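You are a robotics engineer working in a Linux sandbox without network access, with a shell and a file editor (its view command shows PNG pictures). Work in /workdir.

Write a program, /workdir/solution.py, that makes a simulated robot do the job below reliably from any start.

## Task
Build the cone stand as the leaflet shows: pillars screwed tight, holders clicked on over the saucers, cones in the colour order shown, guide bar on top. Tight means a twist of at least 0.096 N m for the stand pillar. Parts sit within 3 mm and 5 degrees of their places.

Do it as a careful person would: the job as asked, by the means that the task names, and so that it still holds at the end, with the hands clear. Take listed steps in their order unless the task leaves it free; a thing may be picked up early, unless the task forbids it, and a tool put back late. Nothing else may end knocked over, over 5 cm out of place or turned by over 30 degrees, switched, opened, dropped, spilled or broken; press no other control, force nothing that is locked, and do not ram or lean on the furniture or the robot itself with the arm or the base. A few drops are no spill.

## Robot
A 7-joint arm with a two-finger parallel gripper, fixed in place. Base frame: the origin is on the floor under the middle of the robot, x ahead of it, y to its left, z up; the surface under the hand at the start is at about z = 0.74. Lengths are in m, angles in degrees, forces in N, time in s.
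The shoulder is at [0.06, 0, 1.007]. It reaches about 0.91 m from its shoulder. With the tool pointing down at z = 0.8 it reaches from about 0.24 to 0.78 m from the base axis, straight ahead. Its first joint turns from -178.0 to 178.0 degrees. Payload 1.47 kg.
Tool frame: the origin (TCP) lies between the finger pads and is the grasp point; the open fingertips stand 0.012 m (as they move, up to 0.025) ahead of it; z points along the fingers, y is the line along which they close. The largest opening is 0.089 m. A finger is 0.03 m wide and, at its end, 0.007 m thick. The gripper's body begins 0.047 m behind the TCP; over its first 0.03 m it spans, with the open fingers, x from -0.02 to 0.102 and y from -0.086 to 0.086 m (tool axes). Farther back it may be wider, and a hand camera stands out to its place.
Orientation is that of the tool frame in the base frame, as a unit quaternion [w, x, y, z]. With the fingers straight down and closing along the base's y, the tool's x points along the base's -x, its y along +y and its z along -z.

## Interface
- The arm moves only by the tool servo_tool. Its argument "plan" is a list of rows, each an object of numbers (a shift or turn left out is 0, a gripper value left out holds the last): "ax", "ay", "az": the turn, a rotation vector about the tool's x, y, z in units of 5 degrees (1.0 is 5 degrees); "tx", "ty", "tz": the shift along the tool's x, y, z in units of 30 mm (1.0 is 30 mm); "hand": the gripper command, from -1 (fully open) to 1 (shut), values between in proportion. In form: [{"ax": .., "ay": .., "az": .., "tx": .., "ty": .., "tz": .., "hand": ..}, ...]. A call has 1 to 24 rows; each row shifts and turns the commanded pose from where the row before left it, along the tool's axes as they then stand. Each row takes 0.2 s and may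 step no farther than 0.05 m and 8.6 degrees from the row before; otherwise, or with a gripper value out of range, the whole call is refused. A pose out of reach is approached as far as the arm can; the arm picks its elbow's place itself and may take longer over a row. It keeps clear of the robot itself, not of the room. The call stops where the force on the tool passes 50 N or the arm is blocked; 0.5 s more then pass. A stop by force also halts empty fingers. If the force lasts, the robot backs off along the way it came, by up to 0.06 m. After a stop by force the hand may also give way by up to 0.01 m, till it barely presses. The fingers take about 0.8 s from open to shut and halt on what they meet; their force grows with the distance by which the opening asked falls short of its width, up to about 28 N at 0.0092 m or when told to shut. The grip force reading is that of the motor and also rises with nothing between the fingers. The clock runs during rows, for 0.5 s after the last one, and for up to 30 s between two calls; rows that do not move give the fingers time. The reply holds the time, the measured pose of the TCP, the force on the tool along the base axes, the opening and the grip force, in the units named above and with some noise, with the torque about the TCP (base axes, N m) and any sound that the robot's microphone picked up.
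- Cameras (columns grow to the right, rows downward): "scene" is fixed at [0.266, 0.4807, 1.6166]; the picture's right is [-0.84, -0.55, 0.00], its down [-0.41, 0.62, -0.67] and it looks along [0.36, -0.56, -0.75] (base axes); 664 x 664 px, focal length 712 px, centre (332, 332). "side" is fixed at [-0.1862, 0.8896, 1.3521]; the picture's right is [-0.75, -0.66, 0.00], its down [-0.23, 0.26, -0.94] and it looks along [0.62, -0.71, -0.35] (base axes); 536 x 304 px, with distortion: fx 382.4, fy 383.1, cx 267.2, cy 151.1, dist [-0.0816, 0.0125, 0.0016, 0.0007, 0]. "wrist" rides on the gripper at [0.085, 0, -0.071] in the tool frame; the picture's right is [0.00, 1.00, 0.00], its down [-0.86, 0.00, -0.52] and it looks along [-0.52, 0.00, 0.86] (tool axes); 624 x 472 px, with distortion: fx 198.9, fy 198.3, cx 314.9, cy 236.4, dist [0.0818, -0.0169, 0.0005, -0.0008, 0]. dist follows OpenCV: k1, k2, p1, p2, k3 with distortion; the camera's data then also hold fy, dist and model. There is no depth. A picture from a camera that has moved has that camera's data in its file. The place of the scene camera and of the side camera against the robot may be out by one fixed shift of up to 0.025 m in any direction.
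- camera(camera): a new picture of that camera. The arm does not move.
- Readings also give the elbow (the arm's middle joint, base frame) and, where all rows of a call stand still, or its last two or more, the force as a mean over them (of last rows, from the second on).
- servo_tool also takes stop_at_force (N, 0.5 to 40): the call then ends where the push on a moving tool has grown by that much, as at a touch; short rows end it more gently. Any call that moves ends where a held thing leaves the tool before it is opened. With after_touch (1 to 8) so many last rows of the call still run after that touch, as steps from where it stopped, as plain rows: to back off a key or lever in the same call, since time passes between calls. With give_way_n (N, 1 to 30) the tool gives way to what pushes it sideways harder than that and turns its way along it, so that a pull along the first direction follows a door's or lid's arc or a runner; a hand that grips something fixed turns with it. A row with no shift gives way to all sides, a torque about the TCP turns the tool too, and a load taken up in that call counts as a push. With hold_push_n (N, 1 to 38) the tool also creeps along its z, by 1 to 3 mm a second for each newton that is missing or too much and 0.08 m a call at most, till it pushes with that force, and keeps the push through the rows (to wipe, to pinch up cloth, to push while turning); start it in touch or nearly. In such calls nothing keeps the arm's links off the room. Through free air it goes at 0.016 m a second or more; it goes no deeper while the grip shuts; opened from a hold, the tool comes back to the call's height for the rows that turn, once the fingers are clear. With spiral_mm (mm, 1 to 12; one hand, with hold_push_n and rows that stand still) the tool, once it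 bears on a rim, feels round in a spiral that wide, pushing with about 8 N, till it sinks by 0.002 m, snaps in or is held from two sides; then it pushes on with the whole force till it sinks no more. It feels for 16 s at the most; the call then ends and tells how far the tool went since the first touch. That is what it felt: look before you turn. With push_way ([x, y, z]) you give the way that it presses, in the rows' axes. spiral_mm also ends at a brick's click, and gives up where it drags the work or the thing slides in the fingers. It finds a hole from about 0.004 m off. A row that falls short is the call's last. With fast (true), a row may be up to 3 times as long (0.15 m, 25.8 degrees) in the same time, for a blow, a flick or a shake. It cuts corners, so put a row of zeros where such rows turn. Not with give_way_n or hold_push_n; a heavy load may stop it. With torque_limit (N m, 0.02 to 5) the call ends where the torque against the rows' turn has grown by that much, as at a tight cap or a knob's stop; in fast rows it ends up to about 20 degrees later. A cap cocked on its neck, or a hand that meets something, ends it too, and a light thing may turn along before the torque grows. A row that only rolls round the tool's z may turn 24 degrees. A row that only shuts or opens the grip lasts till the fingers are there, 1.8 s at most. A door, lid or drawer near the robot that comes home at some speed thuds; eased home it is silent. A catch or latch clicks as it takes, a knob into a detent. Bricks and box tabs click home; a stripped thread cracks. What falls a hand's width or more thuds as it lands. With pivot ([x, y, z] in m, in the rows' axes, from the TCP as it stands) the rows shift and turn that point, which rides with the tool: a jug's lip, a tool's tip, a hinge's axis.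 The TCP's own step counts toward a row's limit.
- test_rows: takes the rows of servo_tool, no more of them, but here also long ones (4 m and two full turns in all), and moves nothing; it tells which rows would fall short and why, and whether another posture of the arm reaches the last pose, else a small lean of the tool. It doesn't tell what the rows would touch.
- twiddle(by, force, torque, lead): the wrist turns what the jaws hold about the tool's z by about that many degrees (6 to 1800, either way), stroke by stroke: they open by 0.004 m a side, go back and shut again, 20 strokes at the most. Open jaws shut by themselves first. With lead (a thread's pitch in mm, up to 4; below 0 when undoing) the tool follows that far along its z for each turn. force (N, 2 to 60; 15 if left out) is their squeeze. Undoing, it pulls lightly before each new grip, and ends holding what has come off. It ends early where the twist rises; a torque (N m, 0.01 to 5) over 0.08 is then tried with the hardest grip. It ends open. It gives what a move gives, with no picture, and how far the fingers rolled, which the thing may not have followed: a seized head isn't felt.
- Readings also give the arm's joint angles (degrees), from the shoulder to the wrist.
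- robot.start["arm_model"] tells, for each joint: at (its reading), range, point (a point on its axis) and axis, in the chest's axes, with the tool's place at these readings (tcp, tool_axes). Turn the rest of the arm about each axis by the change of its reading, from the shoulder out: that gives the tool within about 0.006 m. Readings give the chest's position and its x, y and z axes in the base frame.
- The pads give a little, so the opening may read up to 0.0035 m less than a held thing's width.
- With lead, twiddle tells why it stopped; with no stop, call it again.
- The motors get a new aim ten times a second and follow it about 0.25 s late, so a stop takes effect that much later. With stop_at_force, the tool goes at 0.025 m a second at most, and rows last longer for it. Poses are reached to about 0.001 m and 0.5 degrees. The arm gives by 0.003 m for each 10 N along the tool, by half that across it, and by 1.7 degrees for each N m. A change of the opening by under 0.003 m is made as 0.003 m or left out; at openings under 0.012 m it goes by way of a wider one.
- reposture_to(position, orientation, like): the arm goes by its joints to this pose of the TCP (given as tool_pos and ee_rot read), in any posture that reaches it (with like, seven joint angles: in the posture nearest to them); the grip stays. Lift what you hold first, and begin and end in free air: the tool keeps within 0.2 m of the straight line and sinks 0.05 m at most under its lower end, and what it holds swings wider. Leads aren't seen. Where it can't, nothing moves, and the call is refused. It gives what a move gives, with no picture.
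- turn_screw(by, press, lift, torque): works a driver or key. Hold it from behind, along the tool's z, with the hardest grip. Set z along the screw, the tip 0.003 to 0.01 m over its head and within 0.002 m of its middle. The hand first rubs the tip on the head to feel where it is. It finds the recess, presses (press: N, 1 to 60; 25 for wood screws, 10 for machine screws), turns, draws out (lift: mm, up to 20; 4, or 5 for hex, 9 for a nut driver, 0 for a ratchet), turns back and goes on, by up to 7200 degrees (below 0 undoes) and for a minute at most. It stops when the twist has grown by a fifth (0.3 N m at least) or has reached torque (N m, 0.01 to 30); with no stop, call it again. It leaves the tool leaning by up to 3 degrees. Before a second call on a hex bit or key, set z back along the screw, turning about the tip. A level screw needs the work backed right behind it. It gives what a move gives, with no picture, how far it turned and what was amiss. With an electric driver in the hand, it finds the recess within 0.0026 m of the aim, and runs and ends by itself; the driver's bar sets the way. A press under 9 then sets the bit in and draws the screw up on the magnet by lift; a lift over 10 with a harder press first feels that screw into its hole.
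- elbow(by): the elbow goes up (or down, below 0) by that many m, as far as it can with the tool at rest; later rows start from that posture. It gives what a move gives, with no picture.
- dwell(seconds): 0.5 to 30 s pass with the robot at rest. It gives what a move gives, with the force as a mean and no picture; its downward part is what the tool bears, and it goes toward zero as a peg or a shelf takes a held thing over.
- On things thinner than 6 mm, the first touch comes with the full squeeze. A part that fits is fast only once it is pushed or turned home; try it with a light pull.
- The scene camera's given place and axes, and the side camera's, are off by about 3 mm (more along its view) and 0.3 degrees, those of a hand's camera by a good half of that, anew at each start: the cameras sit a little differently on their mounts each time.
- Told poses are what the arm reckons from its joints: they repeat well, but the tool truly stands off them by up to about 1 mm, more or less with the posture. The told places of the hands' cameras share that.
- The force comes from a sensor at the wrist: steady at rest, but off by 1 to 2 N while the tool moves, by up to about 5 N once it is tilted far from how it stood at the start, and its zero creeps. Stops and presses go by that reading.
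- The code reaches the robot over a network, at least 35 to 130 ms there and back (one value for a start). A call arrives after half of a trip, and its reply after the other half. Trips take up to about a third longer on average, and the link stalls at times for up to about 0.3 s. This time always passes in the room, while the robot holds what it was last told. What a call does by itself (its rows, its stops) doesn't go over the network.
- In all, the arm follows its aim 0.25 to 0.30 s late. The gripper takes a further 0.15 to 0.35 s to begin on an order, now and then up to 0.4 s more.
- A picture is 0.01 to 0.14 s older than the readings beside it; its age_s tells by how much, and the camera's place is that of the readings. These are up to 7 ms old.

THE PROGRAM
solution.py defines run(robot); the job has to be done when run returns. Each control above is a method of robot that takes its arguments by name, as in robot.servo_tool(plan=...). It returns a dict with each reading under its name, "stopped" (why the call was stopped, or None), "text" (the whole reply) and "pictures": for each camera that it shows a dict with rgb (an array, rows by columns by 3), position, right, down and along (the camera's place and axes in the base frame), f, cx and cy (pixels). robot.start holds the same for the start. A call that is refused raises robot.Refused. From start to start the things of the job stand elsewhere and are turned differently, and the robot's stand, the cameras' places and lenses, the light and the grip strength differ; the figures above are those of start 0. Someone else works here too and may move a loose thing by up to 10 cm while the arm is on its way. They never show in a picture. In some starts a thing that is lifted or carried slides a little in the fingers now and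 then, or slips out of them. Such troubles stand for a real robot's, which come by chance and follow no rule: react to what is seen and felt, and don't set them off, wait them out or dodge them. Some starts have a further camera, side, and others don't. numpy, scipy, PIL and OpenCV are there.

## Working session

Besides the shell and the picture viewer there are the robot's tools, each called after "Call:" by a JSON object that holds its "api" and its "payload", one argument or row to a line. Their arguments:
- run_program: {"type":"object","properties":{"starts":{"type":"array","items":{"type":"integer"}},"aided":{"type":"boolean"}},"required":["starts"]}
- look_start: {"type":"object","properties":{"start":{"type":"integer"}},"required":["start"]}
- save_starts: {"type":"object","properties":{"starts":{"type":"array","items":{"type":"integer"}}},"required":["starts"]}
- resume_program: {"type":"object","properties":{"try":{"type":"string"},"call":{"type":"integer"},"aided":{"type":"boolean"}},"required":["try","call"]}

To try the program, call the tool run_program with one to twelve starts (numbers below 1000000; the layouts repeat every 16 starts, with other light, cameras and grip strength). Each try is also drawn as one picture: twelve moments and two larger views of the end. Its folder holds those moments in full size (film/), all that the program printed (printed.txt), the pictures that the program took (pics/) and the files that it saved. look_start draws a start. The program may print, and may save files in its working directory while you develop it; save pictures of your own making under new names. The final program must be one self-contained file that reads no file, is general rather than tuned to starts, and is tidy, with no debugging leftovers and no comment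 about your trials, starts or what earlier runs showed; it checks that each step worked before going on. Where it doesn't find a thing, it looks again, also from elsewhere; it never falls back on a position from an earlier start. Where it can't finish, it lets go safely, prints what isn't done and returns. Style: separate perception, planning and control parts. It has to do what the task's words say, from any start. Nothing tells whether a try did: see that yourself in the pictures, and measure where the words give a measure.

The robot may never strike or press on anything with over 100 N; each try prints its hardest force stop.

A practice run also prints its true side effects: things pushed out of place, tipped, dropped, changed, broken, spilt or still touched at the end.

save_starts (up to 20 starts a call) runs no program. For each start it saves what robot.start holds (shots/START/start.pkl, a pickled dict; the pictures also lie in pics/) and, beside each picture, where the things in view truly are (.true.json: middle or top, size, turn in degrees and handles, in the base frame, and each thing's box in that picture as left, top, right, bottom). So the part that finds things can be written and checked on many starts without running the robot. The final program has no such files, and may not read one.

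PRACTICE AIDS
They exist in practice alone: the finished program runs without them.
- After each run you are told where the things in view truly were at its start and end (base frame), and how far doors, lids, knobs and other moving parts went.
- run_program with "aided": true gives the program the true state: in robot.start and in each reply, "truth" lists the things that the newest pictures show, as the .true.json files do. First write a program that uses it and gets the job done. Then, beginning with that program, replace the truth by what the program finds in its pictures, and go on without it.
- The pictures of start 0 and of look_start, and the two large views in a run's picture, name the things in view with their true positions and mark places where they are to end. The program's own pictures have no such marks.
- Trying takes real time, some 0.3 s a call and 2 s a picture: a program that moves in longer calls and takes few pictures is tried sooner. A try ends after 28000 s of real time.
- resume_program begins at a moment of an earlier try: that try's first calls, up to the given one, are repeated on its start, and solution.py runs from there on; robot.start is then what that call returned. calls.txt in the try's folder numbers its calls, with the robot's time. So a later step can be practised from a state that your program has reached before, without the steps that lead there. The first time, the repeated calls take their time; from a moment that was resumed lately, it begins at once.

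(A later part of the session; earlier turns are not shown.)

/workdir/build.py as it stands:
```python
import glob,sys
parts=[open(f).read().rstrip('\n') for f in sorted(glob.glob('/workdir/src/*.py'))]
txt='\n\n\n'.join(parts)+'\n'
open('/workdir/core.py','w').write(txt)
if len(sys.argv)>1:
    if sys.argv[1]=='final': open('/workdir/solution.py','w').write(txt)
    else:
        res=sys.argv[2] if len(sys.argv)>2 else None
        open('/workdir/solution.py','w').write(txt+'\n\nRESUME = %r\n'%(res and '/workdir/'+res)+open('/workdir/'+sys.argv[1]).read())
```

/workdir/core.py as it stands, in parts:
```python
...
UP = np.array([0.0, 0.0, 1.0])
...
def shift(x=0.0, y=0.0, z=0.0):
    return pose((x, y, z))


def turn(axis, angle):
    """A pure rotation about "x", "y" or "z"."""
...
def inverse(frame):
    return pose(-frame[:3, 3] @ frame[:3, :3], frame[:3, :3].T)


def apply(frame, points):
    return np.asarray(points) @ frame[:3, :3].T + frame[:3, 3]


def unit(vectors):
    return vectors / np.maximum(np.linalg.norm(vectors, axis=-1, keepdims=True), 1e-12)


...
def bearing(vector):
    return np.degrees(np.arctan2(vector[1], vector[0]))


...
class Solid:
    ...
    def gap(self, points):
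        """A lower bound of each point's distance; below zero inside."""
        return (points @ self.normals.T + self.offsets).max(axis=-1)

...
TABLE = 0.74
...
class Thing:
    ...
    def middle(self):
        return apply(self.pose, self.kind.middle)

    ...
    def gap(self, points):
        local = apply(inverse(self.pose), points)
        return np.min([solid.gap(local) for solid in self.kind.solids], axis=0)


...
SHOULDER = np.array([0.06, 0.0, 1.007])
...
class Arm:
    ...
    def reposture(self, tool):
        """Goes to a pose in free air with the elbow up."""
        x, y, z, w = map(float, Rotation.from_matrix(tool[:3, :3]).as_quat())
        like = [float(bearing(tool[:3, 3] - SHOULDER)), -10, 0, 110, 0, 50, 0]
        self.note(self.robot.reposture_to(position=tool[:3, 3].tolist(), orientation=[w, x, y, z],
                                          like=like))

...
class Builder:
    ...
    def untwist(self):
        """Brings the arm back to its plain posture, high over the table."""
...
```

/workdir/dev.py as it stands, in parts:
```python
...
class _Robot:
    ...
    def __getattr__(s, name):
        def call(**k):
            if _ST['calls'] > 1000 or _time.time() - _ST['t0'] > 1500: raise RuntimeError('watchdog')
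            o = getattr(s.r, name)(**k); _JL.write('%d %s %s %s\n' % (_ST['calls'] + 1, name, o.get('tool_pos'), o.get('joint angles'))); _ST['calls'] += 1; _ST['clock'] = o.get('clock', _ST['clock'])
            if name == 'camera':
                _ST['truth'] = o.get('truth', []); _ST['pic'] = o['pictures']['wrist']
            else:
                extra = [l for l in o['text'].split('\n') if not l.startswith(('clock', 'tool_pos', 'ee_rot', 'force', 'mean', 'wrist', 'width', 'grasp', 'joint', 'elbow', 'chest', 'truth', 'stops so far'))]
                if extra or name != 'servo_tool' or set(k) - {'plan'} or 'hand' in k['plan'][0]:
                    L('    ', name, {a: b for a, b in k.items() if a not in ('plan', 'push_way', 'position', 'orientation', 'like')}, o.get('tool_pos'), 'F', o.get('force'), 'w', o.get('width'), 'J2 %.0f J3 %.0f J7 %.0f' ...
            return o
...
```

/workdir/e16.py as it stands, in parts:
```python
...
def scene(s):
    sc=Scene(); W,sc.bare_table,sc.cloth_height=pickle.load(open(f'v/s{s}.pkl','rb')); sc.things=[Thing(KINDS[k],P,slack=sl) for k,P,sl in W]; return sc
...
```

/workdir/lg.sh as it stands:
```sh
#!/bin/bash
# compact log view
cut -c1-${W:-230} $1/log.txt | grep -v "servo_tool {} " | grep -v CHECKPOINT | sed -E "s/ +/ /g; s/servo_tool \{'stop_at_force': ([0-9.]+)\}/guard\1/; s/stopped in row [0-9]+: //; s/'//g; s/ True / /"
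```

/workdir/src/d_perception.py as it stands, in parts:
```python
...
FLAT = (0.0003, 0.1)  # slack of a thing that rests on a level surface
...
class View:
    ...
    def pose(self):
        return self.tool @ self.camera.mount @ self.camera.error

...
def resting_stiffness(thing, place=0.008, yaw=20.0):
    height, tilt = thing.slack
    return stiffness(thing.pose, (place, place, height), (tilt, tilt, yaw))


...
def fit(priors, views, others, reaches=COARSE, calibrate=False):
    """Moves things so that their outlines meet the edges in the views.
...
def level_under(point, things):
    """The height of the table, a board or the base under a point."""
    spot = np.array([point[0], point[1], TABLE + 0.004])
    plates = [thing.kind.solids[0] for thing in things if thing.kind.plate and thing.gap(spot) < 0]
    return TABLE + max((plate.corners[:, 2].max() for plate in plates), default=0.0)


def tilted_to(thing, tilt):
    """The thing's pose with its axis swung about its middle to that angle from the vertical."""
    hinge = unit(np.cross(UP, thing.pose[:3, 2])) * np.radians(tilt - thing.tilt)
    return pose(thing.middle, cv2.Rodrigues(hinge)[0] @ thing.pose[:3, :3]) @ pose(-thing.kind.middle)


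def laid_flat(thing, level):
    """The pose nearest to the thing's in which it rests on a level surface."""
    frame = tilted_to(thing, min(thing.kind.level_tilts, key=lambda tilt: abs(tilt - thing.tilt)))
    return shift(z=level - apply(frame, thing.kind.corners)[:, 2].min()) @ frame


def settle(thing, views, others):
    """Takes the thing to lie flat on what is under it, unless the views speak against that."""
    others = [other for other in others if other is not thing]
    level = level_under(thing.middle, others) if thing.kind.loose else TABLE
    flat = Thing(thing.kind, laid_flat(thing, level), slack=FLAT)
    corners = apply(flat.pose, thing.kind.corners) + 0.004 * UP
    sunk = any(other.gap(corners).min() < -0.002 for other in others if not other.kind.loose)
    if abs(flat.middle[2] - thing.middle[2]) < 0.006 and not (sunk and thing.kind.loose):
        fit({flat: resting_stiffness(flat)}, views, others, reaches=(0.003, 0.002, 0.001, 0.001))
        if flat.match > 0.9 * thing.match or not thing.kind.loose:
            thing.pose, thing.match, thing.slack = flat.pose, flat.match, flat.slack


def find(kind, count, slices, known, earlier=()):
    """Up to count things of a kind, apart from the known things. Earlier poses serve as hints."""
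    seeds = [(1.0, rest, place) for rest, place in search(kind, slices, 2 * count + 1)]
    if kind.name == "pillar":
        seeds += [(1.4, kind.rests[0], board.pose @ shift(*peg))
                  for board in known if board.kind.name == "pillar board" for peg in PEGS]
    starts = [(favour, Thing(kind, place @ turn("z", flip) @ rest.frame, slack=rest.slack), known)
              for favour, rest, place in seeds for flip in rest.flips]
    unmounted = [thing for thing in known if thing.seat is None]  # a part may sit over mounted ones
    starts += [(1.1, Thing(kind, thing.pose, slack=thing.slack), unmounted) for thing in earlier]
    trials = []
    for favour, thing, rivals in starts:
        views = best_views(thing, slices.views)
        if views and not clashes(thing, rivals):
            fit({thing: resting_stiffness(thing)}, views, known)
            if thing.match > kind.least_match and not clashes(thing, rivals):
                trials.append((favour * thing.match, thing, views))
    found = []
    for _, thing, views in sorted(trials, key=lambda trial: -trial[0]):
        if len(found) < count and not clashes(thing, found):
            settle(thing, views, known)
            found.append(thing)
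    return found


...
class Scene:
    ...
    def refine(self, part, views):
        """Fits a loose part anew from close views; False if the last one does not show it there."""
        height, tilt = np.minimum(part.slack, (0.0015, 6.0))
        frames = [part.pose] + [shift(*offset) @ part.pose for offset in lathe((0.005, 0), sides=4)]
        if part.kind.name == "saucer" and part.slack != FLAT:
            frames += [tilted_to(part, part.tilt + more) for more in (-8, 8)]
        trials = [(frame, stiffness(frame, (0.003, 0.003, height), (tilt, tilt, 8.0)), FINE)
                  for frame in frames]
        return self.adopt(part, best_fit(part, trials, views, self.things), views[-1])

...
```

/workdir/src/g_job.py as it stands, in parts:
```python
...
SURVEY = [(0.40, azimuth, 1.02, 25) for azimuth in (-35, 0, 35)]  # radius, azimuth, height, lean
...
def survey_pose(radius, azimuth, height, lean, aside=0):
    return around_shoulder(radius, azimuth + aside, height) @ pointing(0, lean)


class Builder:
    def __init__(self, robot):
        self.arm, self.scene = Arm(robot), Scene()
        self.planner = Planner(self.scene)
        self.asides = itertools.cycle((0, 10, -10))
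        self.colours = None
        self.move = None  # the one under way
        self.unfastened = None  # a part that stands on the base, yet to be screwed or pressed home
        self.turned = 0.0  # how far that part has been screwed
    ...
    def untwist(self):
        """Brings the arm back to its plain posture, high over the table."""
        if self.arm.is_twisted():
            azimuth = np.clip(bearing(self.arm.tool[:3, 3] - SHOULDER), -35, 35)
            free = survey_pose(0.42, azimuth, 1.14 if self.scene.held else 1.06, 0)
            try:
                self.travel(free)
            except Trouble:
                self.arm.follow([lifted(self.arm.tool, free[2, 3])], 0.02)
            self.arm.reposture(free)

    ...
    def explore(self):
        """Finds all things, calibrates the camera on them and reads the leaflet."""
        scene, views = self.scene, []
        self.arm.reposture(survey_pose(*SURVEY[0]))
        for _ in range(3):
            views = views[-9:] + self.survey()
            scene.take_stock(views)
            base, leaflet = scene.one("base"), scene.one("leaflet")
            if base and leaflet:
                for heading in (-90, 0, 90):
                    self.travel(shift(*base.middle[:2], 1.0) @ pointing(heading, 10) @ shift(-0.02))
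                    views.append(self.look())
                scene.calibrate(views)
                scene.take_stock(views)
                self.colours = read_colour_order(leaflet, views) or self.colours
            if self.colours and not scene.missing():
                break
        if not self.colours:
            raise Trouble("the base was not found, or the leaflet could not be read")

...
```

View /workdir/runs/022_start0/film.png

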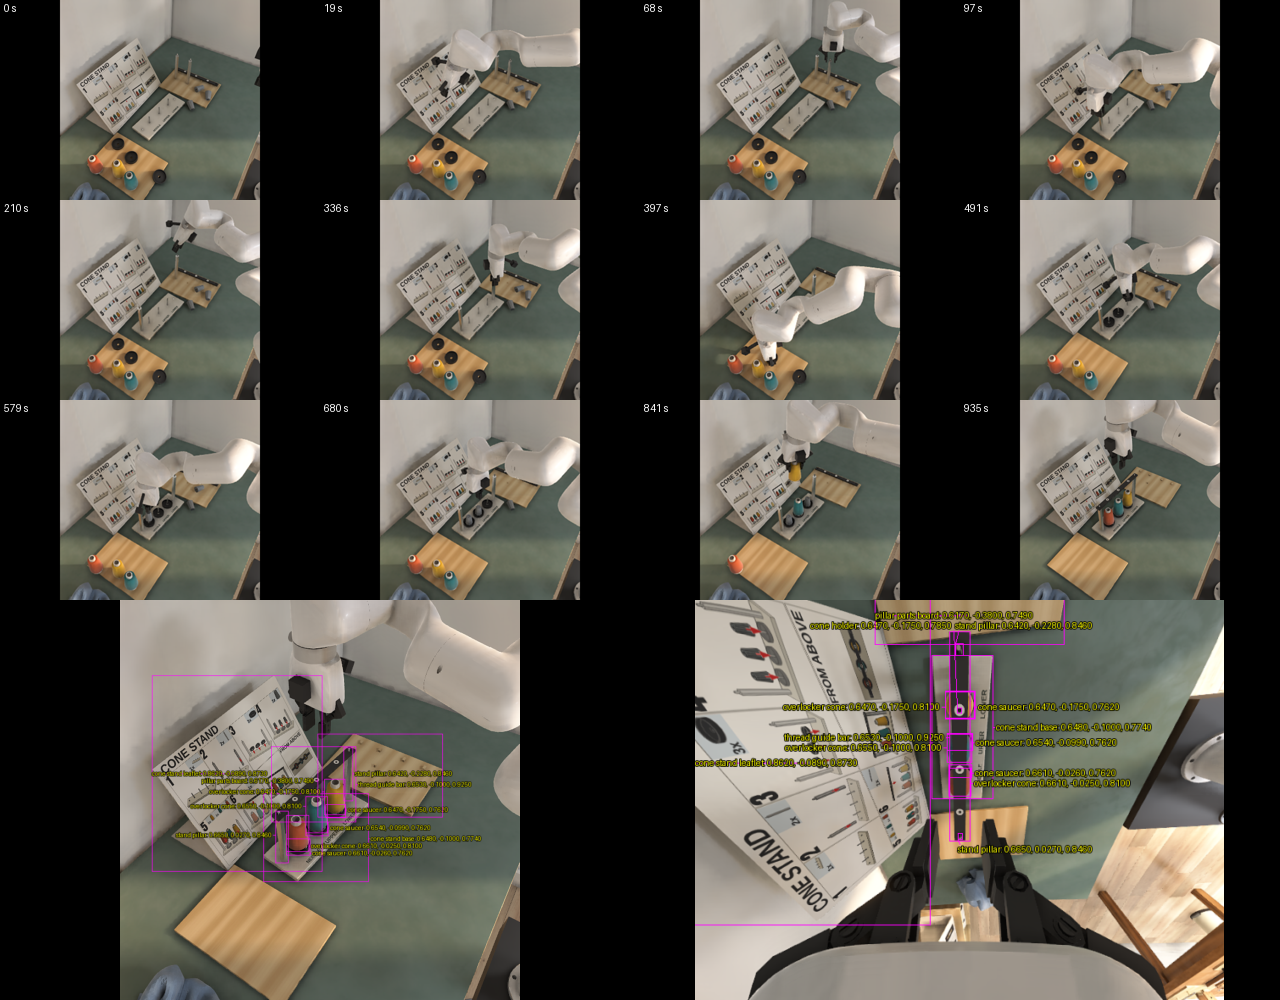

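```bash
cd /workdir; ./lg.sh runs/022_start0 | awk '$1>=132 && $1<162' | grep -v "track\|guard" | cut -c1-170; python e24.py 22:0 35 36 43 44
```

```text
 132 453.0 STOCK missing [] lea0.30 pil0.47 con0.23 bas0.56 sau0.37 sau0.32 pil0.37 pil0.31 bar0.49 sau0.35 hol0.35 hol0.33 hol0.32 red0.53 tea0.40 yel0.38
 132 453.0 PICK saucer [0.47 0.174 0.751] mount cost 1.9 lean 0 w 0.058
 136 467.4 v43 refine saucer m0.22 err [ 2.4 -0.2 -3.4] tilt 6/17
 138 469.3 v44 refine saucer m0.20 err [ 2.6 0.2 -3.2] tilt 6/17
 140 474.1 lowered, left -0.4 mm, xy off [-0.6 0.1]
 143 477.6 v45 held s0.20 saucer m0.22 err [ 2.4 1.2 -3.5] tilt 6/16 <- [ 2.4 1.1 -3.5] tilt 6/16
 146 486.1 v46 held s0.22 saucer m0.23 err [ 1.6 1.3 -3.5] tilt 1/10 <- [ 1.6 1.3 -3.5] tilt 0/10
 150 489.2 v47 held s0.21 saucer m0.20 err [ 1.7 2. -3.6] tilt 1/10 <- [ 1.7 1.9 -3.7] tilt 0/10
 154 497.0 lowered, left 4.5 mm, xy off [0.5 0.6]
 157 500.3 v48 seated saucer m0.36 err [0.8 1.4 1.4] tilt 0/0
 157 500.3 PICK holder [ 0.489 -0.346 0.763] rest cost 4.2 lean 54 w 0.031
 161 512.3 v49 refine holder m0.21 err [ 0.2 -0.2 -0.6] tilt 96/96
```

View /workdir/v/a.png

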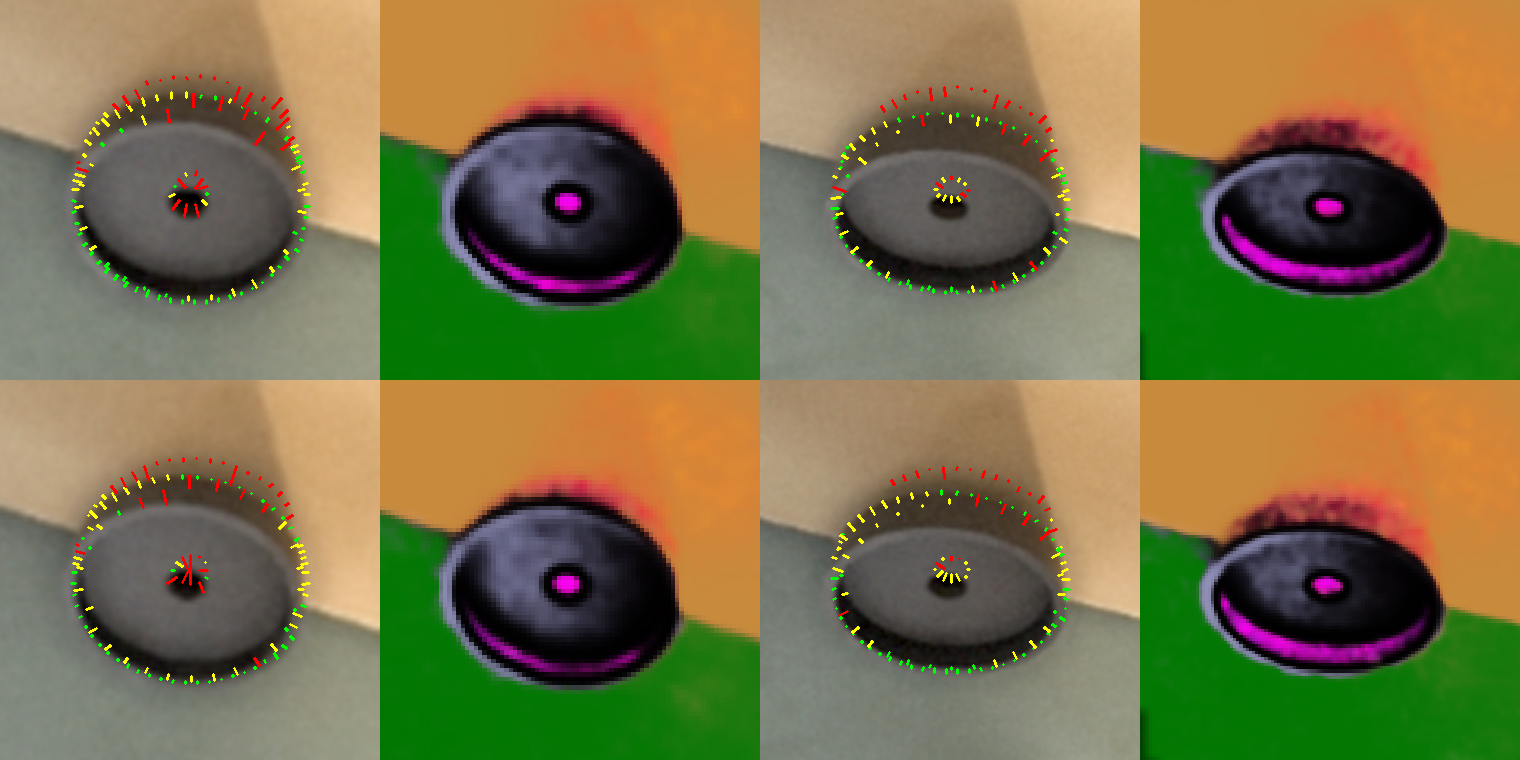

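```bash
cd /workdir; python - <<'E'
s=open('src/d_perception.py').read()
a=s.index('def settle('); b=s.index('def find(')
s=s[:a]+'''def propped_poses(saucer, things):
    """The poses nearest to a saucer's in which it leans on the edge of a board or of the base."""
    radius, foot = saucer.kind.corners[:, 0].max(), saucer.pose[:3, 3]
    for plate in (thing for thing in things if thing.kind.plate):
        solid = plate.kind.solids[0]
        gaps = solid.normals @ apply(inverse(plate.pose), foot) + solid.offsets
        side = np.argmax(gaps - np.abs(solid.normals[:, 2]))
        if -0.005 < gaps[side] < radius:
            tilt = np.arctan2(solid.corners[:, 2].max(), max(gaps[side], 0) + radius)
            downhill = bearing(plate.pose[:3, :3] @ solid.normals[side])
            yield (shift(*foot[:2], TABLE + radius * np.sin(tilt)) @ turn("z", downhill)
                   @ turn("y", np.degrees(tilt)))


def settle(thing, views, others):
    """Takes the thing to rest on what is under it, unless the views speak against that."""
    level = level_under(thing.middle, others) if thing.kind.loose else TABLE
    flat = Thing(thing.kind, laid_flat(thing, level), slack=FLAT)
    corners = apply(flat.pose, thing.kind.corners) + 0.004 * UP
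    sunk = thing.kind.loose and any(other.gap(corners).min() < -0.002
                                    for other in others if not other.kind.loose)
    rests = [flat] if abs(flat.middle[2] - thing.middle[2]) < 0.006 and not sunk else []
    if thing.kind.name == "saucer":
        rests += [Thing(thing.kind, frame, slack=(0.0005, 1.0)) for frame in propped_poses(thing, others)]
    for rest in rests:
        fit({rest: resting_stiffness(rest)}, views, others, reaches=(0.003, 0.002, 0.001, 0.001))
    best = max(rests, key=lambda rest: rest.match, default=thing)
    if best.match > 0.9 * thing.match or not thing.kind.loose:
        thing.pose, thing.match, thing.slack = best.pose, best.match, best.slack


'''+s[b:]
s=s.replace('''        if part.kind.name == "saucer" and part.slack != FLAT:
            frames += [tilted_to(part, part.tilt + more) for more in (-8, 8)]
''','')
a=s.index('def tilted_to('); b=s.index('def propped_poses')
s=s[:a]+'''def laid_flat(thing, level):
    """The pose nearest to the thing's in which it rests on a level surface."""
    swing = min((tilt - thing.tilt for tilt in thing.kind.level_tilts), key=abs)
    hinge = unit(np.cross(UP, thing.pose[:3, 2])) * np.radians(swing)
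    frame = pose(thing.middle, cv2.Rodrigues(hinge)[0] @ thing.pose[:3, :3]) @ pose(-thing.kind.middle)
    return shift(z=level - apply(frame, thing.kind.corners)[:, 2].min()) @ frame


'''+s[b:]
open('src/d_perception.py','w').write(s)
s=open('src/g_job.py').read()
s=s.replace('''        self.arm.reposture(survey_pose(*SURVEY[0]))
''','''        self.arm.reposture(free_pose(self.arm.tool))
''')
s=s.replace('''            azimuth = np.clip(bearing(self.arm.tool[:3, 3] - SHOULDER), -35, 35)
            free = survey_pose(0.42, azimuth, 1.14 if self.scene.held else 1.06, 0)
''','''            free = shift(z=0.08 if self.scene.held else 0.0) @ free_pose(self.arm.tool)
''')
s=s.replace('''class Builder:''','''def free_pose(tool):
    """A pose high over the table, on the side where the tool is."""
    return survey_pose(0.42, np.clip(bearing(tool[:3, 3] - SHOULDER), -35, 35), 1.06, 0)


class Builder:''')
open('src/g_job.py','w').write(s)
E
sed -i 's/> 1500: raise/> 4000: raise/' dev.py; grep -n tilted_to src/*.py; python build.py dev.py; python -c "import solution"; (python e8.py 0 1 2 3 4 5 6 7 > a.log & python e8.py 8 9 10 11 12 13 14 15 > b.log; wait); cat a.log b.log | cut -c1-120 | grep -v "^S.*\[\].*rty"; cat e8.py
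```

```text
    yellow cone [-0.7 -0.9  2.2] m0.35 tilt 81/76
    yellow cone [ 0.8  0.7 -4.1] m0.29 tilt 96/89
from dv import *
import e3
for s in map(int,sys.argv[1:]):
    vs=dviews(s,range(9)); T=dtruth(s); t0=time.time(); sc=Scene(); sc.take_stock(vs[:6]); sc.calibrate(vs); sc.take_stock(vs)
    e,b=e3.err(sc.one('base'),T)
    print('S',s,'%.0fs'%(time.time()-t0),sc.missing(),'base',e.round(1),'yaw %.1f'%wrap(bearing(sc.one('base').pose[:,0])-b['yaw']),''.join(c[0] for c in read_colour_order(sc.one('leaflet'),vs) or '?'),'minmatch',' '.join('%s%.2f'%(k[:3],min(t.match for t in sc.things if k in t.kind.name)) for k in('leaf','board','bar','saucer','holder',' cone','pillar')))
    for t in sc.things[1:]:
        e,b=e3.err(t,T)
        if np.abs(e[:2]).max()>2.2 or (abs(e[2])>2.2 and 'board' not in t.kind.name) or abs(t.tilt-b['tilt'])>4.5 or t.match<.2: print('   ',t.kind.name,e.round(1),'m%.2f tilt %.0f/%d'%(t.match,t.tilt,b['tilt']))
    pickle.dump(([(t.kind.name,t.pose,t.slack) for t in sc.things],sc.bare_table,sc.cloth_height),open(f'v/s{s}.pkl','wb'))
```

```bash
cd /workdir; ./lg.sh runs/022_start4 | grep twiddle | cut -c1-60,120-400; grep twiddle runs/022_start4/log.txt | tail -1 | cut -c150-; cat > solution.py <<'E'
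def run(robot):
    def go(**k):
        o = robot.servo_tool(plan=[k, {}, {}]); return o
    o = go(hand=1); print('shut', o['width'], o['wrist_torque'], o['joint angles'][6])
    out = []
    for k in range(14):
        o = go(az=-0.2); out.append('%.3f' % o['wrist_torque'][2])
    print('undo 1 deg steps', ' '.join(out), o['width'])
    out = []
    for k in range(24):
        o = go(az=0.4); out.append('%.3f' % o['wrist_torque'][2] + ('!' if 'heard' in o['text'] else ''))
    print('tighten 2 deg steps', ' '.join(out), o['width'])
E
```

```text
 42 149.6 twiddle {by: 1800, force: 15, torque: 0.13, lead:  J2 35 J3 -25 J7 164 fingers rolled: 1080.0 | strokes: 7
 43 184.5 twiddle {by: 1800, force: 15, torque: 0.13, lead: 2 33 J3 -14 J7 103 fingers rolled: 310.0 | strokes: 4 | stopped: the twist at the wrist rose to 
 73 286.2 twiddle {by: 1800, force: 15, torque: 0.13, lead: J2 41 J3 -32 J7 159 fingers rolled: 1070.0 | strokes: 7
 74 321.0 twiddle {by: 1800, force: 15, torque: 0.13, lead: 38 J3 -21 J7 104 fingers rolled: 311.0 | strokes: 4 | stopped: the twist at the wrist rose to th
4 fingers rolled: 311.0 | strokes: 4 | stopped: the twist at the wrist rose to the torque asked for
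```

Call:
{"api": "resume_program", "payload": {
  "try": "022_start4",
  "call": 43
}}

```text
start 4: the program ran to its end; ended at 232 s after 39 calls; force stops 0; side effects: stand pillar0 is still touched; picture: runs/023_start4/film.png
truly, at the start (base frame, m): cone stand base middle [0.671, 0.009, 0.774], turned -86.0 degrees; cone saucer middle [0.506, 0.194, 0.754], turned -98.0 degrees; overlocker cone middle [0.744, 0.378, 0.799], turned 120.0 degrees; cone saucer middle [0.617, 0.25, 0.755], turned 90.0 degrees; overlocker cone middle [0.389, 0.284, 0.763], turned 94.0 degrees; cone saucer middle [0.712, 0.25, 0.755], turned 90.0 degrees; overlocker cone middle [0.623, 0.386, 0.799], turned -103.0 degrees; thread guide bar middle [0.617, -0.355, 0.761], turned 0.0 degrees; stand pillar middle [0.637, -0.285, 0.839], turned 90.0 degrees; stand pillar middle [0.717, -0.285, 0.839], turned 90.0 degrees; cone holder middle [0.507, -0.144, 0.755], turned -16.0 degrees; cone holder middle [0.588, -0.286, 0.764], turned -51.0 degrees; cone holder middle [0.677, -0.223, 0.764], turned 28.0 degrees; cone parts board middle [0.617, 0.3, 0.744], turned -90.0 degrees
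truly, at the end (base frame, m): cone stand base middle [0.671, 0.009, 0.774], turned -86.0 degrees; cone saucer middle [0.506, 0.194, 0.754], turned -98.0 degrees; overlocker cone middle [0.744, 0.378, 0.799], turned 120.0 degrees; cone saucer middle [0.617, 0.25, 0.755], turned 90.0 degrees; overlocker cone middle [0.389, 0.284, 0.763], turned 94.0 degrees; cone saucer middle [0.712, 0.25, 0.755], turned 90.0 degrees; overlocker cone middle [0.623, 0.386, 0.799], turned -103.0 degrees; thread guide bar middle [0.617, -0.355, 0.761], turned 0.0 degrees; stand pillar middle [0.666, 0.137, 0.846], turned 109.0 degrees; stand pillar middle [0.717, -0.285, 0.839], turned 90.0 degrees; cone holder middle [0.507, -0.144, 0.755], turned -16.0 degrees; cone holder middle [0.586, -0.288, 0.764], turned -113.0 degrees; cone holder middle [0.677, -0.225, 0.764], turned -21.0 degrees; cone parts board middle [0.617, 0.3, 0.744], turned -90.0 degrees; cone stand leaflet middle [0.862, 0.01, 0.873], turned -90.0 degrees; blue sample shorts middle [0.6, 0.543, 0.771], its own corners (two of the hem, then the upper outer ends) [[0.558, 0.503, 0.741], [0.685, 0.531, 0.742], [0.65, 0.58, 0.741], [0.514, 0.59, 0.741]], the middle of its top edge [0.603, 0.651, 0.744], 23% lying open
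shut 0.0171 [-0.08, -0.01, 0.0] 102.9
undo 1 deg steps -0.030 -0.170 -0.140 -0.160 -0.120 -0.140 -0.110 -0.120 -0.090 -0.100 -0.090 -0.100 -0.070 -0.070 0.0171
tighten 2 deg steps 0.090 0.080 0.100 0.120 0.120 0.140 0.160 0.150 0.130 0.150 0.280 0.420 0.370 0.380 0.390 0.370 0.360 0.310 0.350 0.290 0.300 0.240 0.280 0.280 0.0196
```

```bash
cd /workdir
python build.py dev.py
```

```text
(no output)
```

Call:
{"api": "run_program", "payload": {
  "starts": [5,6,8,9,10,11],
  "aided": true
}}

```text
start 5: the program ran to its end; ended at 1145 s after 484 calls; force stops 0; side effects: none; picture: runs/024_start5/film.png
truly, at the start (base frame, m): cone stand base middle [0.556, -0.03, 0.774], turned 175.0 degrees; cone saucer middle [0.475, 0.096, 0.754], turned 56.0 degrees; overlocker cone middle [0.734, 0.297, 0.799], turned -2.0 degrees; cone saucer middle [0.617, 0.15, 0.755], turned 90.0 degrees; overlocker cone middle [0.497, 0.21, 0.799], turned -18.0 degrees; cone saucer middle [0.723, 0.209, 0.755], turned 61.0 degrees; overlocker cone middle [0.617, 0.25, 0.799], turned 90.0 degrees; thread guide bar middle [0.617, -0.455, 0.761], turned 0.0 degrees; stand pillar middle [0.637, -0.385, 0.839], turned 90.0 degrees; stand pillar middle [0.717, -0.385, 0.839], turned 90.0 degrees; cone holder middle [0.668, -0.298, 0.764], turned -66.0 degrees; cone holder middle [0.511, -0.197, 0.755], turned -163.0 degrees; cone holder middle [0.62, -0.22, 0.755], turned 66.0 degrees; blue sample shorts middle [0.599, 0.443, 0.771], its own corners (two of the hem, then the upper outer ends) [[0.558, 0.403, 0.741], [0.685, 0.431, 0.742], [0.65, 0.481, 0.741], [0.514, 0.49, 0.741]], the middle of its top edge [0.603, 0.551, 0.744], 23% lying open; cone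 parts board middle [0.617, 0.2, 0.744], turned -90.0 degrees
truly, at the end (base frame, m): cone stand base middle [0.556, -0.031, 0.774], turned 175.0 degrees; cone saucer middle [0.481, -0.028, 0.762], turned 39.0 degrees; overlocker cone middle [0.631, -0.044, 0.81], turned -76.0 degrees; cone saucer middle [0.631, -0.043, 0.762], turned 99.0 degrees; overlocker cone middle [0.556, -0.035, 0.81], turned -64.0 degrees; cone saucer middle [0.555, -0.036, 0.762], turned 38.0 degrees; overlocker cone middle [0.479, -0.029, 0.81], turned 10.0 degrees; thread guide bar middle [0.617, -0.456, 0.761], turned 0.0 degrees; stand pillar middle [0.683, -0.048, 0.846], turned 153.0 degrees; stand pillar middle [0.428, -0.024, 0.846], turned 88.0 degrees; cone holder middle [0.481, -0.029, 0.785], turned 134.0 degrees; cone holder middle [0.63, -0.043, 0.785], turned -10.0 degrees; cone holder middle [0.555, -0.036, 0.785], turned -117.0 degrees; pillar parts board middle [0.617, -0.38, 0.749], turned -90.0 degrees; cone stand leaflet middle [0.862, -0.089, 0.873], turned -90.0 degrees
47 TROUBLE the pillar did not go on
73 TROUBLE no part for the next step is found within reach
100 TROUBLE a move was stopped: stopped in row 12: the held thing left the tool; the commanded pose is
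472 TROUBLE there is no clear way for the hand
473 TROUBLE there is no clear way for the hand
474 TROUBLE there is no clear way for the hand
475 TROUBLE there is no clear way for the hand
476 TROUBLE there is no clear way for the hand
477 TROUBLE there is no clear way for the hand
478 TROUBLE there is no clear way for the hand
479 TROUBLE there is no clear way for the hand
480 TROUBLE there is no clear way for the hand
481 TROUBLE there is no clear way for the hand
481 TROUBLE there is no room to put the bar down as it is held
Stopped: there is no clear way for the hand. Not mounted: bar.
end 484 1145.4

start 6: the program ran to its end; ended at 449 s after 122 calls; force stops 0; side effects: none; picture: runs/024_start6/film.png
truly, at the start (base frame, m): cone stand base middle [0.568, 0.001, 0.774], turned 161.0 degrees; cone saucer middle [0.521, 0.269, 0.755], turned 107.0 degrees; overlocker cone middle [0.76, 0.417, 0.799], turned 159.0 degrees; cone saucer middle [0.617, 0.3, 0.755], turned 90.0 degrees; overlocker cone middle [0.389, 0.374, 0.763], turned -91.0 degrees; cone saucer middle [0.712, 0.3, 0.755], turned 90.0 degrees; overlocker cone middle [0.587, 0.433, 0.799], turned 72.0 degrees; thread guide bar middle [0.624, -0.298, 0.761], turned 1.0 degrees; stand pillar middle [0.643, -0.228, 0.839], turned 91.0 degrees; stand pillar middle [0.723, -0.227, 0.839], turned 91.0 degrees; cone holder middle [0.563, -0.237, 0.764], turned -124.0 degrees; cone holder middle [0.588, -0.168, 0.764], turned 3.0 degrees; cone holder middle [0.688, -0.174, 0.764], turned 90.0 degrees
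truly, at the end (base frame, m): cone stand base middle [0.568, 0.001, 0.774], turned 161.0 degrees; cone saucer middle [0.521, 0.269, 0.755], turned 107.0 degrees; overlocker cone middle [0.76, 0.417, 0.799], turned 159.0 degrees; cone saucer middle [0.638, -0.029, 0.762], turned 87.0 degrees; overlocker cone middle [0.389, 0.374, 0.763], turned -91.0 degrees; cone saucer middle [0.712, 0.3, 0.755], turned 90.0 degrees; overlocker cone middle [0.587, 0.433, 0.799], turned 72.0 degrees; thread guide bar middle [0.624, -0.298, 0.761], turned 1.0 degrees; stand pillar middle [0.687, -0.046, 0.846], turned 93.0 degrees; stand pillar middle [0.445, 0.038, 0.846], turned 106.0 degrees; cone holder middle [0.566, -0.239, 0.764], turned -62.0 degrees; cone holder middle [0.589, -0.171, 0.764], turned -59.0 degrees; cone holder middle [0.686, -0.174, 0.764], turned 140.0 degrees; cone parts board middle [0.617, 0.35, 0.744], turned -90.0 degrees; cone stand leaflet middle [0.866, 0.07, 0.873], turned -89.0 degrees; blue sample shorts middle [0.599, 0.593, 0.771], its own corners (two of the hem, then the upper outer ends) [[0.558, 0.553, 0.741], [0.685, 0.581, 0.742], [0.649, 0.631, 0.741], [0.514, 0.64, 0.741]], the middle of its top edge [0.603, 0.701, 0.744], 23% lying open
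107 TROUBLE there is no clear way for the hand
108 TROUBLE there is no clear way for the hand
109 TROUBLE there is no clear way for the hand
110 TROUBLE there is no clear way for the hand
111 TROUBLE there is no clear way for the hand
112 TROUBLE there is no clear way for the hand
113 TROUBLE there is no clear way for the hand
114 TROUBLE there is no clear way for the hand
115 TROUBLE there is no clear way for the hand
116 TROUBLE there is no clear way for the hand
117 TROUBLE there is no clear way for the hand
118 TROUBLE there is no clear way for the hand
119 TROUBLE there is no clear way for the hand
119 TROUBLE there is no clear way for the hand
Stopped: there is no clear way for the hand. Not mounted: saucer, saucer, holder, holder, holder, red cone, teal cone, yellow cone, bar.
end 122 448.7

start 8: the program ran to its end; ended at 768 s after 278 calls; force stops 0; side effects: stand holder2 on the floor; picture: runs/024_start8/film.png
truly, at the start (base frame, m): cone stand base middle [0.557, -0.019, 0.774], turned -88.0 degrees; cone saucer middle [0.529, 0.222, 0.755], turned 170.0 degrees; overlocker cone middle [0.744, 0.326, 0.799], turned -64.0 degrees; cone saucer middle [0.688, 0.154, 0.755], turned 1.0 degrees; overlocker cone middle [0.428, 0.403, 0.763], turned 33.0 degrees; cone saucer middle [0.709, 0.232, 0.755], turned -81.0 degrees; overlocker cone middle [0.617, 0.3, 0.799], turned 90.0 degrees; thread guide bar middle [0.617, -0.405, 0.761], turned 0.0 degrees; stand pillar middle [0.637, -0.335, 0.839], turned 90.0 degrees; stand pillar middle [0.717, -0.335, 0.839], turned 90.0 degrees; cone holder middle [0.592, -0.199, 0.755], turned 116.0 degrees; cone holder middle [0.504, -0.192, 0.755], turned 103.0 degrees; cone holder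 middle [0.565, -0.289, 0.764], turned 115.0 degrees; pillar parts board middle [0.617, -0.33, 0.749], turned -90.0 degrees
truly, at the end (base frame, m): cone stand base middle [0.553, -0.021, 0.774], turned -92.0 degrees; cone saucer middle [0.56, 0.053, 0.762], turned -158.0 degrees; overlocker cone middle [0.744, 0.326, 0.799], turned -64.0 degrees; cone saucer middle [0.556, -0.096, 0.762], turned 2.0 degrees; overlocker cone middle [0.428, 0.403, 0.763], turned 33.0 degrees; cone saucer middle [0.558, -0.021, 0.762], turned -162.0 degrees; overlocker cone middle [0.617, 0.3, 0.799], turned 90.0 degrees; thread guide bar middle [0.617, -0.405, 0.761], turned 0.0 degrees; stand pillar middle [0.562, 0.106, 0.846], turned 168.0 degrees; stand pillar middle [0.553, -0.149, 0.846], turned 79.0 degrees; cone holder middle [0.592, -0.199, 0.755], turned 116.0 degrees; cone holder middle [0.408, -0.23, 0.755], turned -44.0 degrees; cone holder middle [-0.96, -0.477, 0.015], turned 98.0 degrees; pillar parts board middle [0.617, -0.33, 0.749], turned -90.0 degrees
157 TROUBLE there is no room to put the holder down as it is held
164 TROUBLE there is no room to put the holder down as it is held
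172 TROUBLE there is no room to put the holder down as it is held
179 TROUBLE there is no room to put the holder down as it is held
186 TROUBLE there is no room to put the holder down as it is held
194 TROUBLE there is no room to put the holder down as it is held
201 TROUBLE there is no room to put the holder down as it is held
208 TROUBLE there is no room to put the holder down as it is held
216 TROUBLE there is no room to put the holder down as it is held
218 TROUBLE a move was stopped: stopped in row 17: the held thing left the tool; the commanded pose is
244 TROUBLE there is no room to put the holder down as it is held
249 TROUBLE a move was stopped: stopped in row 6: the held thing left the tool; the commanded pose is 
273 TROUBLE a move was stopped: stopped in row 16: the held thing left the tool; the commanded pose is
275 TROUBLE the holder slipped out of the fingers
Stopped: a move was stopped: stopped in row 16: the held thing left the tool; the commanded pose is now the measured one. Not mounted: holder, holder, holder, red cone, teal cone, yellow cone, bar.
end 278 767.5

start 9: the program ran to its end; ended at 483 s after 137 calls; force stops 0; side effects: none; picture: runs/024_start9/film.png
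truly, at the start (base frame, m): cone stand base middle [0.681, -0.037, 0.774], turned -85.0 degrees; cone saucer middle [0.484, 0.176, 0.755], turned 108.0 degrees; overlocker cone middle [0.722, 0.335, 0.799], turned 69.0 degrees; cone saucer middle [0.609, 0.224, 0.755], turned 178.0 degrees; overlocker cone middle [0.389, 0.288, 0.763], turned -88.0 degrees; cone saucer middle [0.712, 0.2, 0.755], turned 90.0 degrees; overlocker cone middle [0.571, 0.345, 0.799], turned 26.0 degrees; thread guide bar middle [0.617, -0.405, 0.761], turned 0.0 degrees; stand pillar middle [0.637, -0.335, 0.839], turned 90.0 degrees; stand pillar middle [0.717, -0.335, 0.839], turned 90.0 degrees; cone holder middle [0.558, -0.281, 0.764], turned 36.0 degrees; cone holder middle [0.502, -0.176, 0.755], turned 49.0 degrees; cone holder middle [0.711, -0.244, 0.764], turned -4.0 degrees
truly, at the end (base frame, m): cone stand base middle [0.681, -0.037, 0.774], turned -86.0 degrees; cone saucer middle [0.686, -0.036, 0.762], turned 93.0 degrees; overlocker cone middle [0.722, 0.335, 0.799], turned 69.0 degrees; cone saucer middle [0.681, 0.038, 0.762], turned -155.0 degrees; overlocker cone middle [0.389, 0.288, 0.763], turned -88.0 degrees; cone saucer middle [0.712, 0.2, 0.755], turned 82.0 degrees; overlocker cone middle [0.571, 0.345, 0.799], turned 26.0 degrees; thread guide bar middle [0.617, -0.405, 0.761], turned 0.0 degrees; stand pillar middle [0.676, 0.091, 0.846], turned 159.0 degrees; stand pillar middle [0.696, -0.164, 0.846], turned 87.0 degrees; cone holder middle [0.559, -0.283, 0.764], turned -26.0 degrees; cone holder middle [0.502, -0.176, 0.755], turned 49.0 degrees; cone holder middle [0.711, -0.247, 0.764], turned -66.0 degrees; cone parts board middle [0.617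, 0.25, 0.744], turned -90.0 degrees; cone stand leaflet middle [0.862, -0.04, 0.873], turned -90.0 degrees; blue sample shorts middle [0.6, 0.493, 0.771], its own corners (two of the hem, then the upper outer ends) [[0.558, 0.453, 0.741], [0.685, 0.481, 0.742], [0.65, 0.53, 0.741], [0.514, 0.54, 0.741]], the middle of its top edge [0.603, 0.601, 0.744], 23% lying open
124 TROUBLE a move was stopped: stopped in row 7: the held thing left the tool; the commanded pose is 
125 TROUBLE there is no clear way for the hand
126 TROUBLE there is no clear way for the hand
127 TROUBLE there is no clear way for the hand
128 TROUBLE there is no clear way for the hand
129 TROUBLE there is no clear way for the hand
130 TROUBLE there is no clear way for the hand
131 TROUBLE there is no clear way for the hand
132 TROUBLE there is no clear way for the hand
133 TROUBLE there is no clear way for the hand
134 TROUBLE there is no clear way for the hand
135 TROUBLE there is no clear way for the hand
136 TROUBLE there is no clear way for the hand
Stopped: there is no clear way for the hand. Not mounted: saucer, holder, holder, holder, red cone, teal cone, yellow cone, bar.
end 137 482.8

start 10: the program ran to its end; ended at 1546 s after 639 calls; force stops 0; side effects: none; picture: runs/024_start10/film.png
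truly, at the start (base frame, m): cone stand base middle [0.572, 0.096, 0.774], turned 4.0 degrees; cone saucer middle [0.491, 0.309, 0.755], turned -58.0 degrees; overlocker cone middle [0.736, 0.417, 0.799], turned 123.0 degrees; cone saucer middle [0.599, 0.285, 0.755], turned 93.0 degrees; overlocker cone middle [0.493, 0.42, 0.799], turned 82.0 degrees; cone saucer middle [0.697, 0.26, 0.755], turned 49.0 degrees; overlocker cone middle [0.598, 0.392, 0.799], turned -71.0 degrees; thread guide bar middle [0.62, -0.312, 0.761], turned 0.0 degrees; stand pillar middle [0.641, -0.242, 0.839], turned 90.0 degrees; stand pillar middle [0.721, -0.242, 0.839], turned 90.0 degrees; cone holder middle [0.529, -0.06, 0.755], turned -47.0 degrees; cone holder middle [0.587, -0.207, 0.764], turned -44.0 degrees; cone holder middle [0.672, -0.137, 0.764], turned 7.0 degrees; pillar parts board middle [0.62, -0.237, 0.749], turned -90.0 degrees
truly, at the end (base frame, m): cone stand base middle [0.572, 0.091, 0.774], turned 6.0 degrees; cone saucer middle [0.571, 0.096, 0.762], turned -29.0 degrees; overlocker cone middle [0.736, 0.417, 0.799], turned 123.0 degrees; cone saucer middle [0.497, 0.089, 0.762], turned 101.0 degrees; overlocker cone middle [0.493, 0.42, 0.799], turned 82.0 degrees; cone saucer middle [0.647, 0.102, 0.762], turned -32.0 degrees; overlocker cone middle [0.598, 0.392, 0.799], turned -71.0 degrees; thread guide bar middle [0.62, -0.312, 0.761], turned 0.0 degrees; stand pillar middle [0.444, 0.083, 0.846], turned 116.0 degrees; stand pillar middle [0.699, 0.108, 0.846], turned 106.0 degrees; cone holder middle [0.497, 0.089, 0.785], turned -50.0 degrees; cone holder middle [0.572, 0.096, 0.785], turned -70.0 degrees; cone holder middle [0.646, 0.103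, 0.793], turned 170.0 degrees; cone stand leaflet middle [0.867, 0.053, 0.873], turned -90.0 degrees; cone parts board middle [0.617, 0.35, 0.744], turned -90.0 degrees; pillar parts board middle [0.62, -0.237, 0.749], turned -90.0 degrees
64 TROUBLE the pillar did not go on
86 TROUBLE the pillar did not go on
146 TROUBLE the fingers did not get the saucer
173 TROUBLE a move was stopped: stopped in row 15: the held thing left the tool; the commanded pose is
414 TROUBLE the holder does not go home
442 TROUBLE the holder does not go home
470 TROUBLE the holder does not go home
496 TROUBLE the holder does not go home
526 TROUBLE the holder does not go home
555 TROUBLE the holder does not go home
581 TROUBLE the holder does not go home
611 TROUBLE the holder does not go home
638 TROUBLE the holder does not go home
Stopped: the holder does not go home. Not mounted: holder, red cone, teal cone, yellow cone, bar.
end 639 1546.0

start 11: the program ran to its end; ended at 930 s after 397 calls; force stops 0; side effects: none; picture: runs/024_start11/film.png
truly, at the start (base frame, m): cone stand base middle [0.589, 0.012, 0.774], turned -110.0 degrees; cone saucer middle [0.522, 0.25, 0.755], turned 90.0 degrees; overlocker cone middle [0.741, 0.334, 0.799], turned -41.0 degrees; cone saucer middle [0.617, 0.25, 0.755], turned 90.0 degrees; overlocker cone middle [0.522, 0.35, 0.799], turned 90.0 degrees; cone saucer middle [0.7, 0.224, 0.755], turned -108.0 degrees; overlocker cone middle [0.604, 0.322, 0.799], turned -84.0 degrees; thread guide bar middle [0.62, -0.365, 0.761], turned 0.0 degrees; stand pillar middle [0.64, -0.295, 0.839], turned 90.0 degrees; stand pillar middle [0.72, -0.296, 0.839], turned 90.0 degrees; cone holder middle [0.508, -0.28,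 0.764], turned -75.0 degrees; cone holder middle [0.58, -0.228, 0.764], turned -161.0 degrees; cone holder middle [0.669, -0.247, 0.764], turned -62.0 degrees; pillar parts board middle [0.62, -0.29, 0.749], turned -90.0 degrees
truly, at the end (base frame, m): cone stand base middle [0.589, 0.009, 0.774], turned -111.0 degrees; cone saucer middle [0.594, 0.007, 0.762], turned 146.0 degrees; overlocker cone middle [0.621, 0.077, 0.81], turned -42.0 degrees; cone saucer middle [0.568, -0.063, 0.762], turned -45.0 degrees; overlocker cone middle [0.595, 0.007, 0.81], turned 62.0 degrees; cone saucer middle [0.62, 0.078, 0.762], turned 168.0 degrees; overlocker cone middle [0.569, -0.064, 0.81], turned 165.0 degrees; thread guide bar middle [0.594, 0.006, 0.925], turned 70.0 degrees; stand pillar middle [0.639, 0.127, 0.846], turned 164.0 degrees; stand pillar middle [0.549, -0.113, 0.846], turned 74.0 degrees; cone holder middle [0.62, 0.078, 0.785], turned 135.0 degrees; cone holder middle [0.594, 0.007, 0.785], turned 76.0 degrees; cone holder middle [0.568, -0.063, 0.785], turned 74.0 degrees; cone stand leaflet middle [0.868, -0.001, 0.873], turned -90.0 degrees
167 TROUBLE the holder has left its place
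The cone stand is built.
end 397 929.7
```

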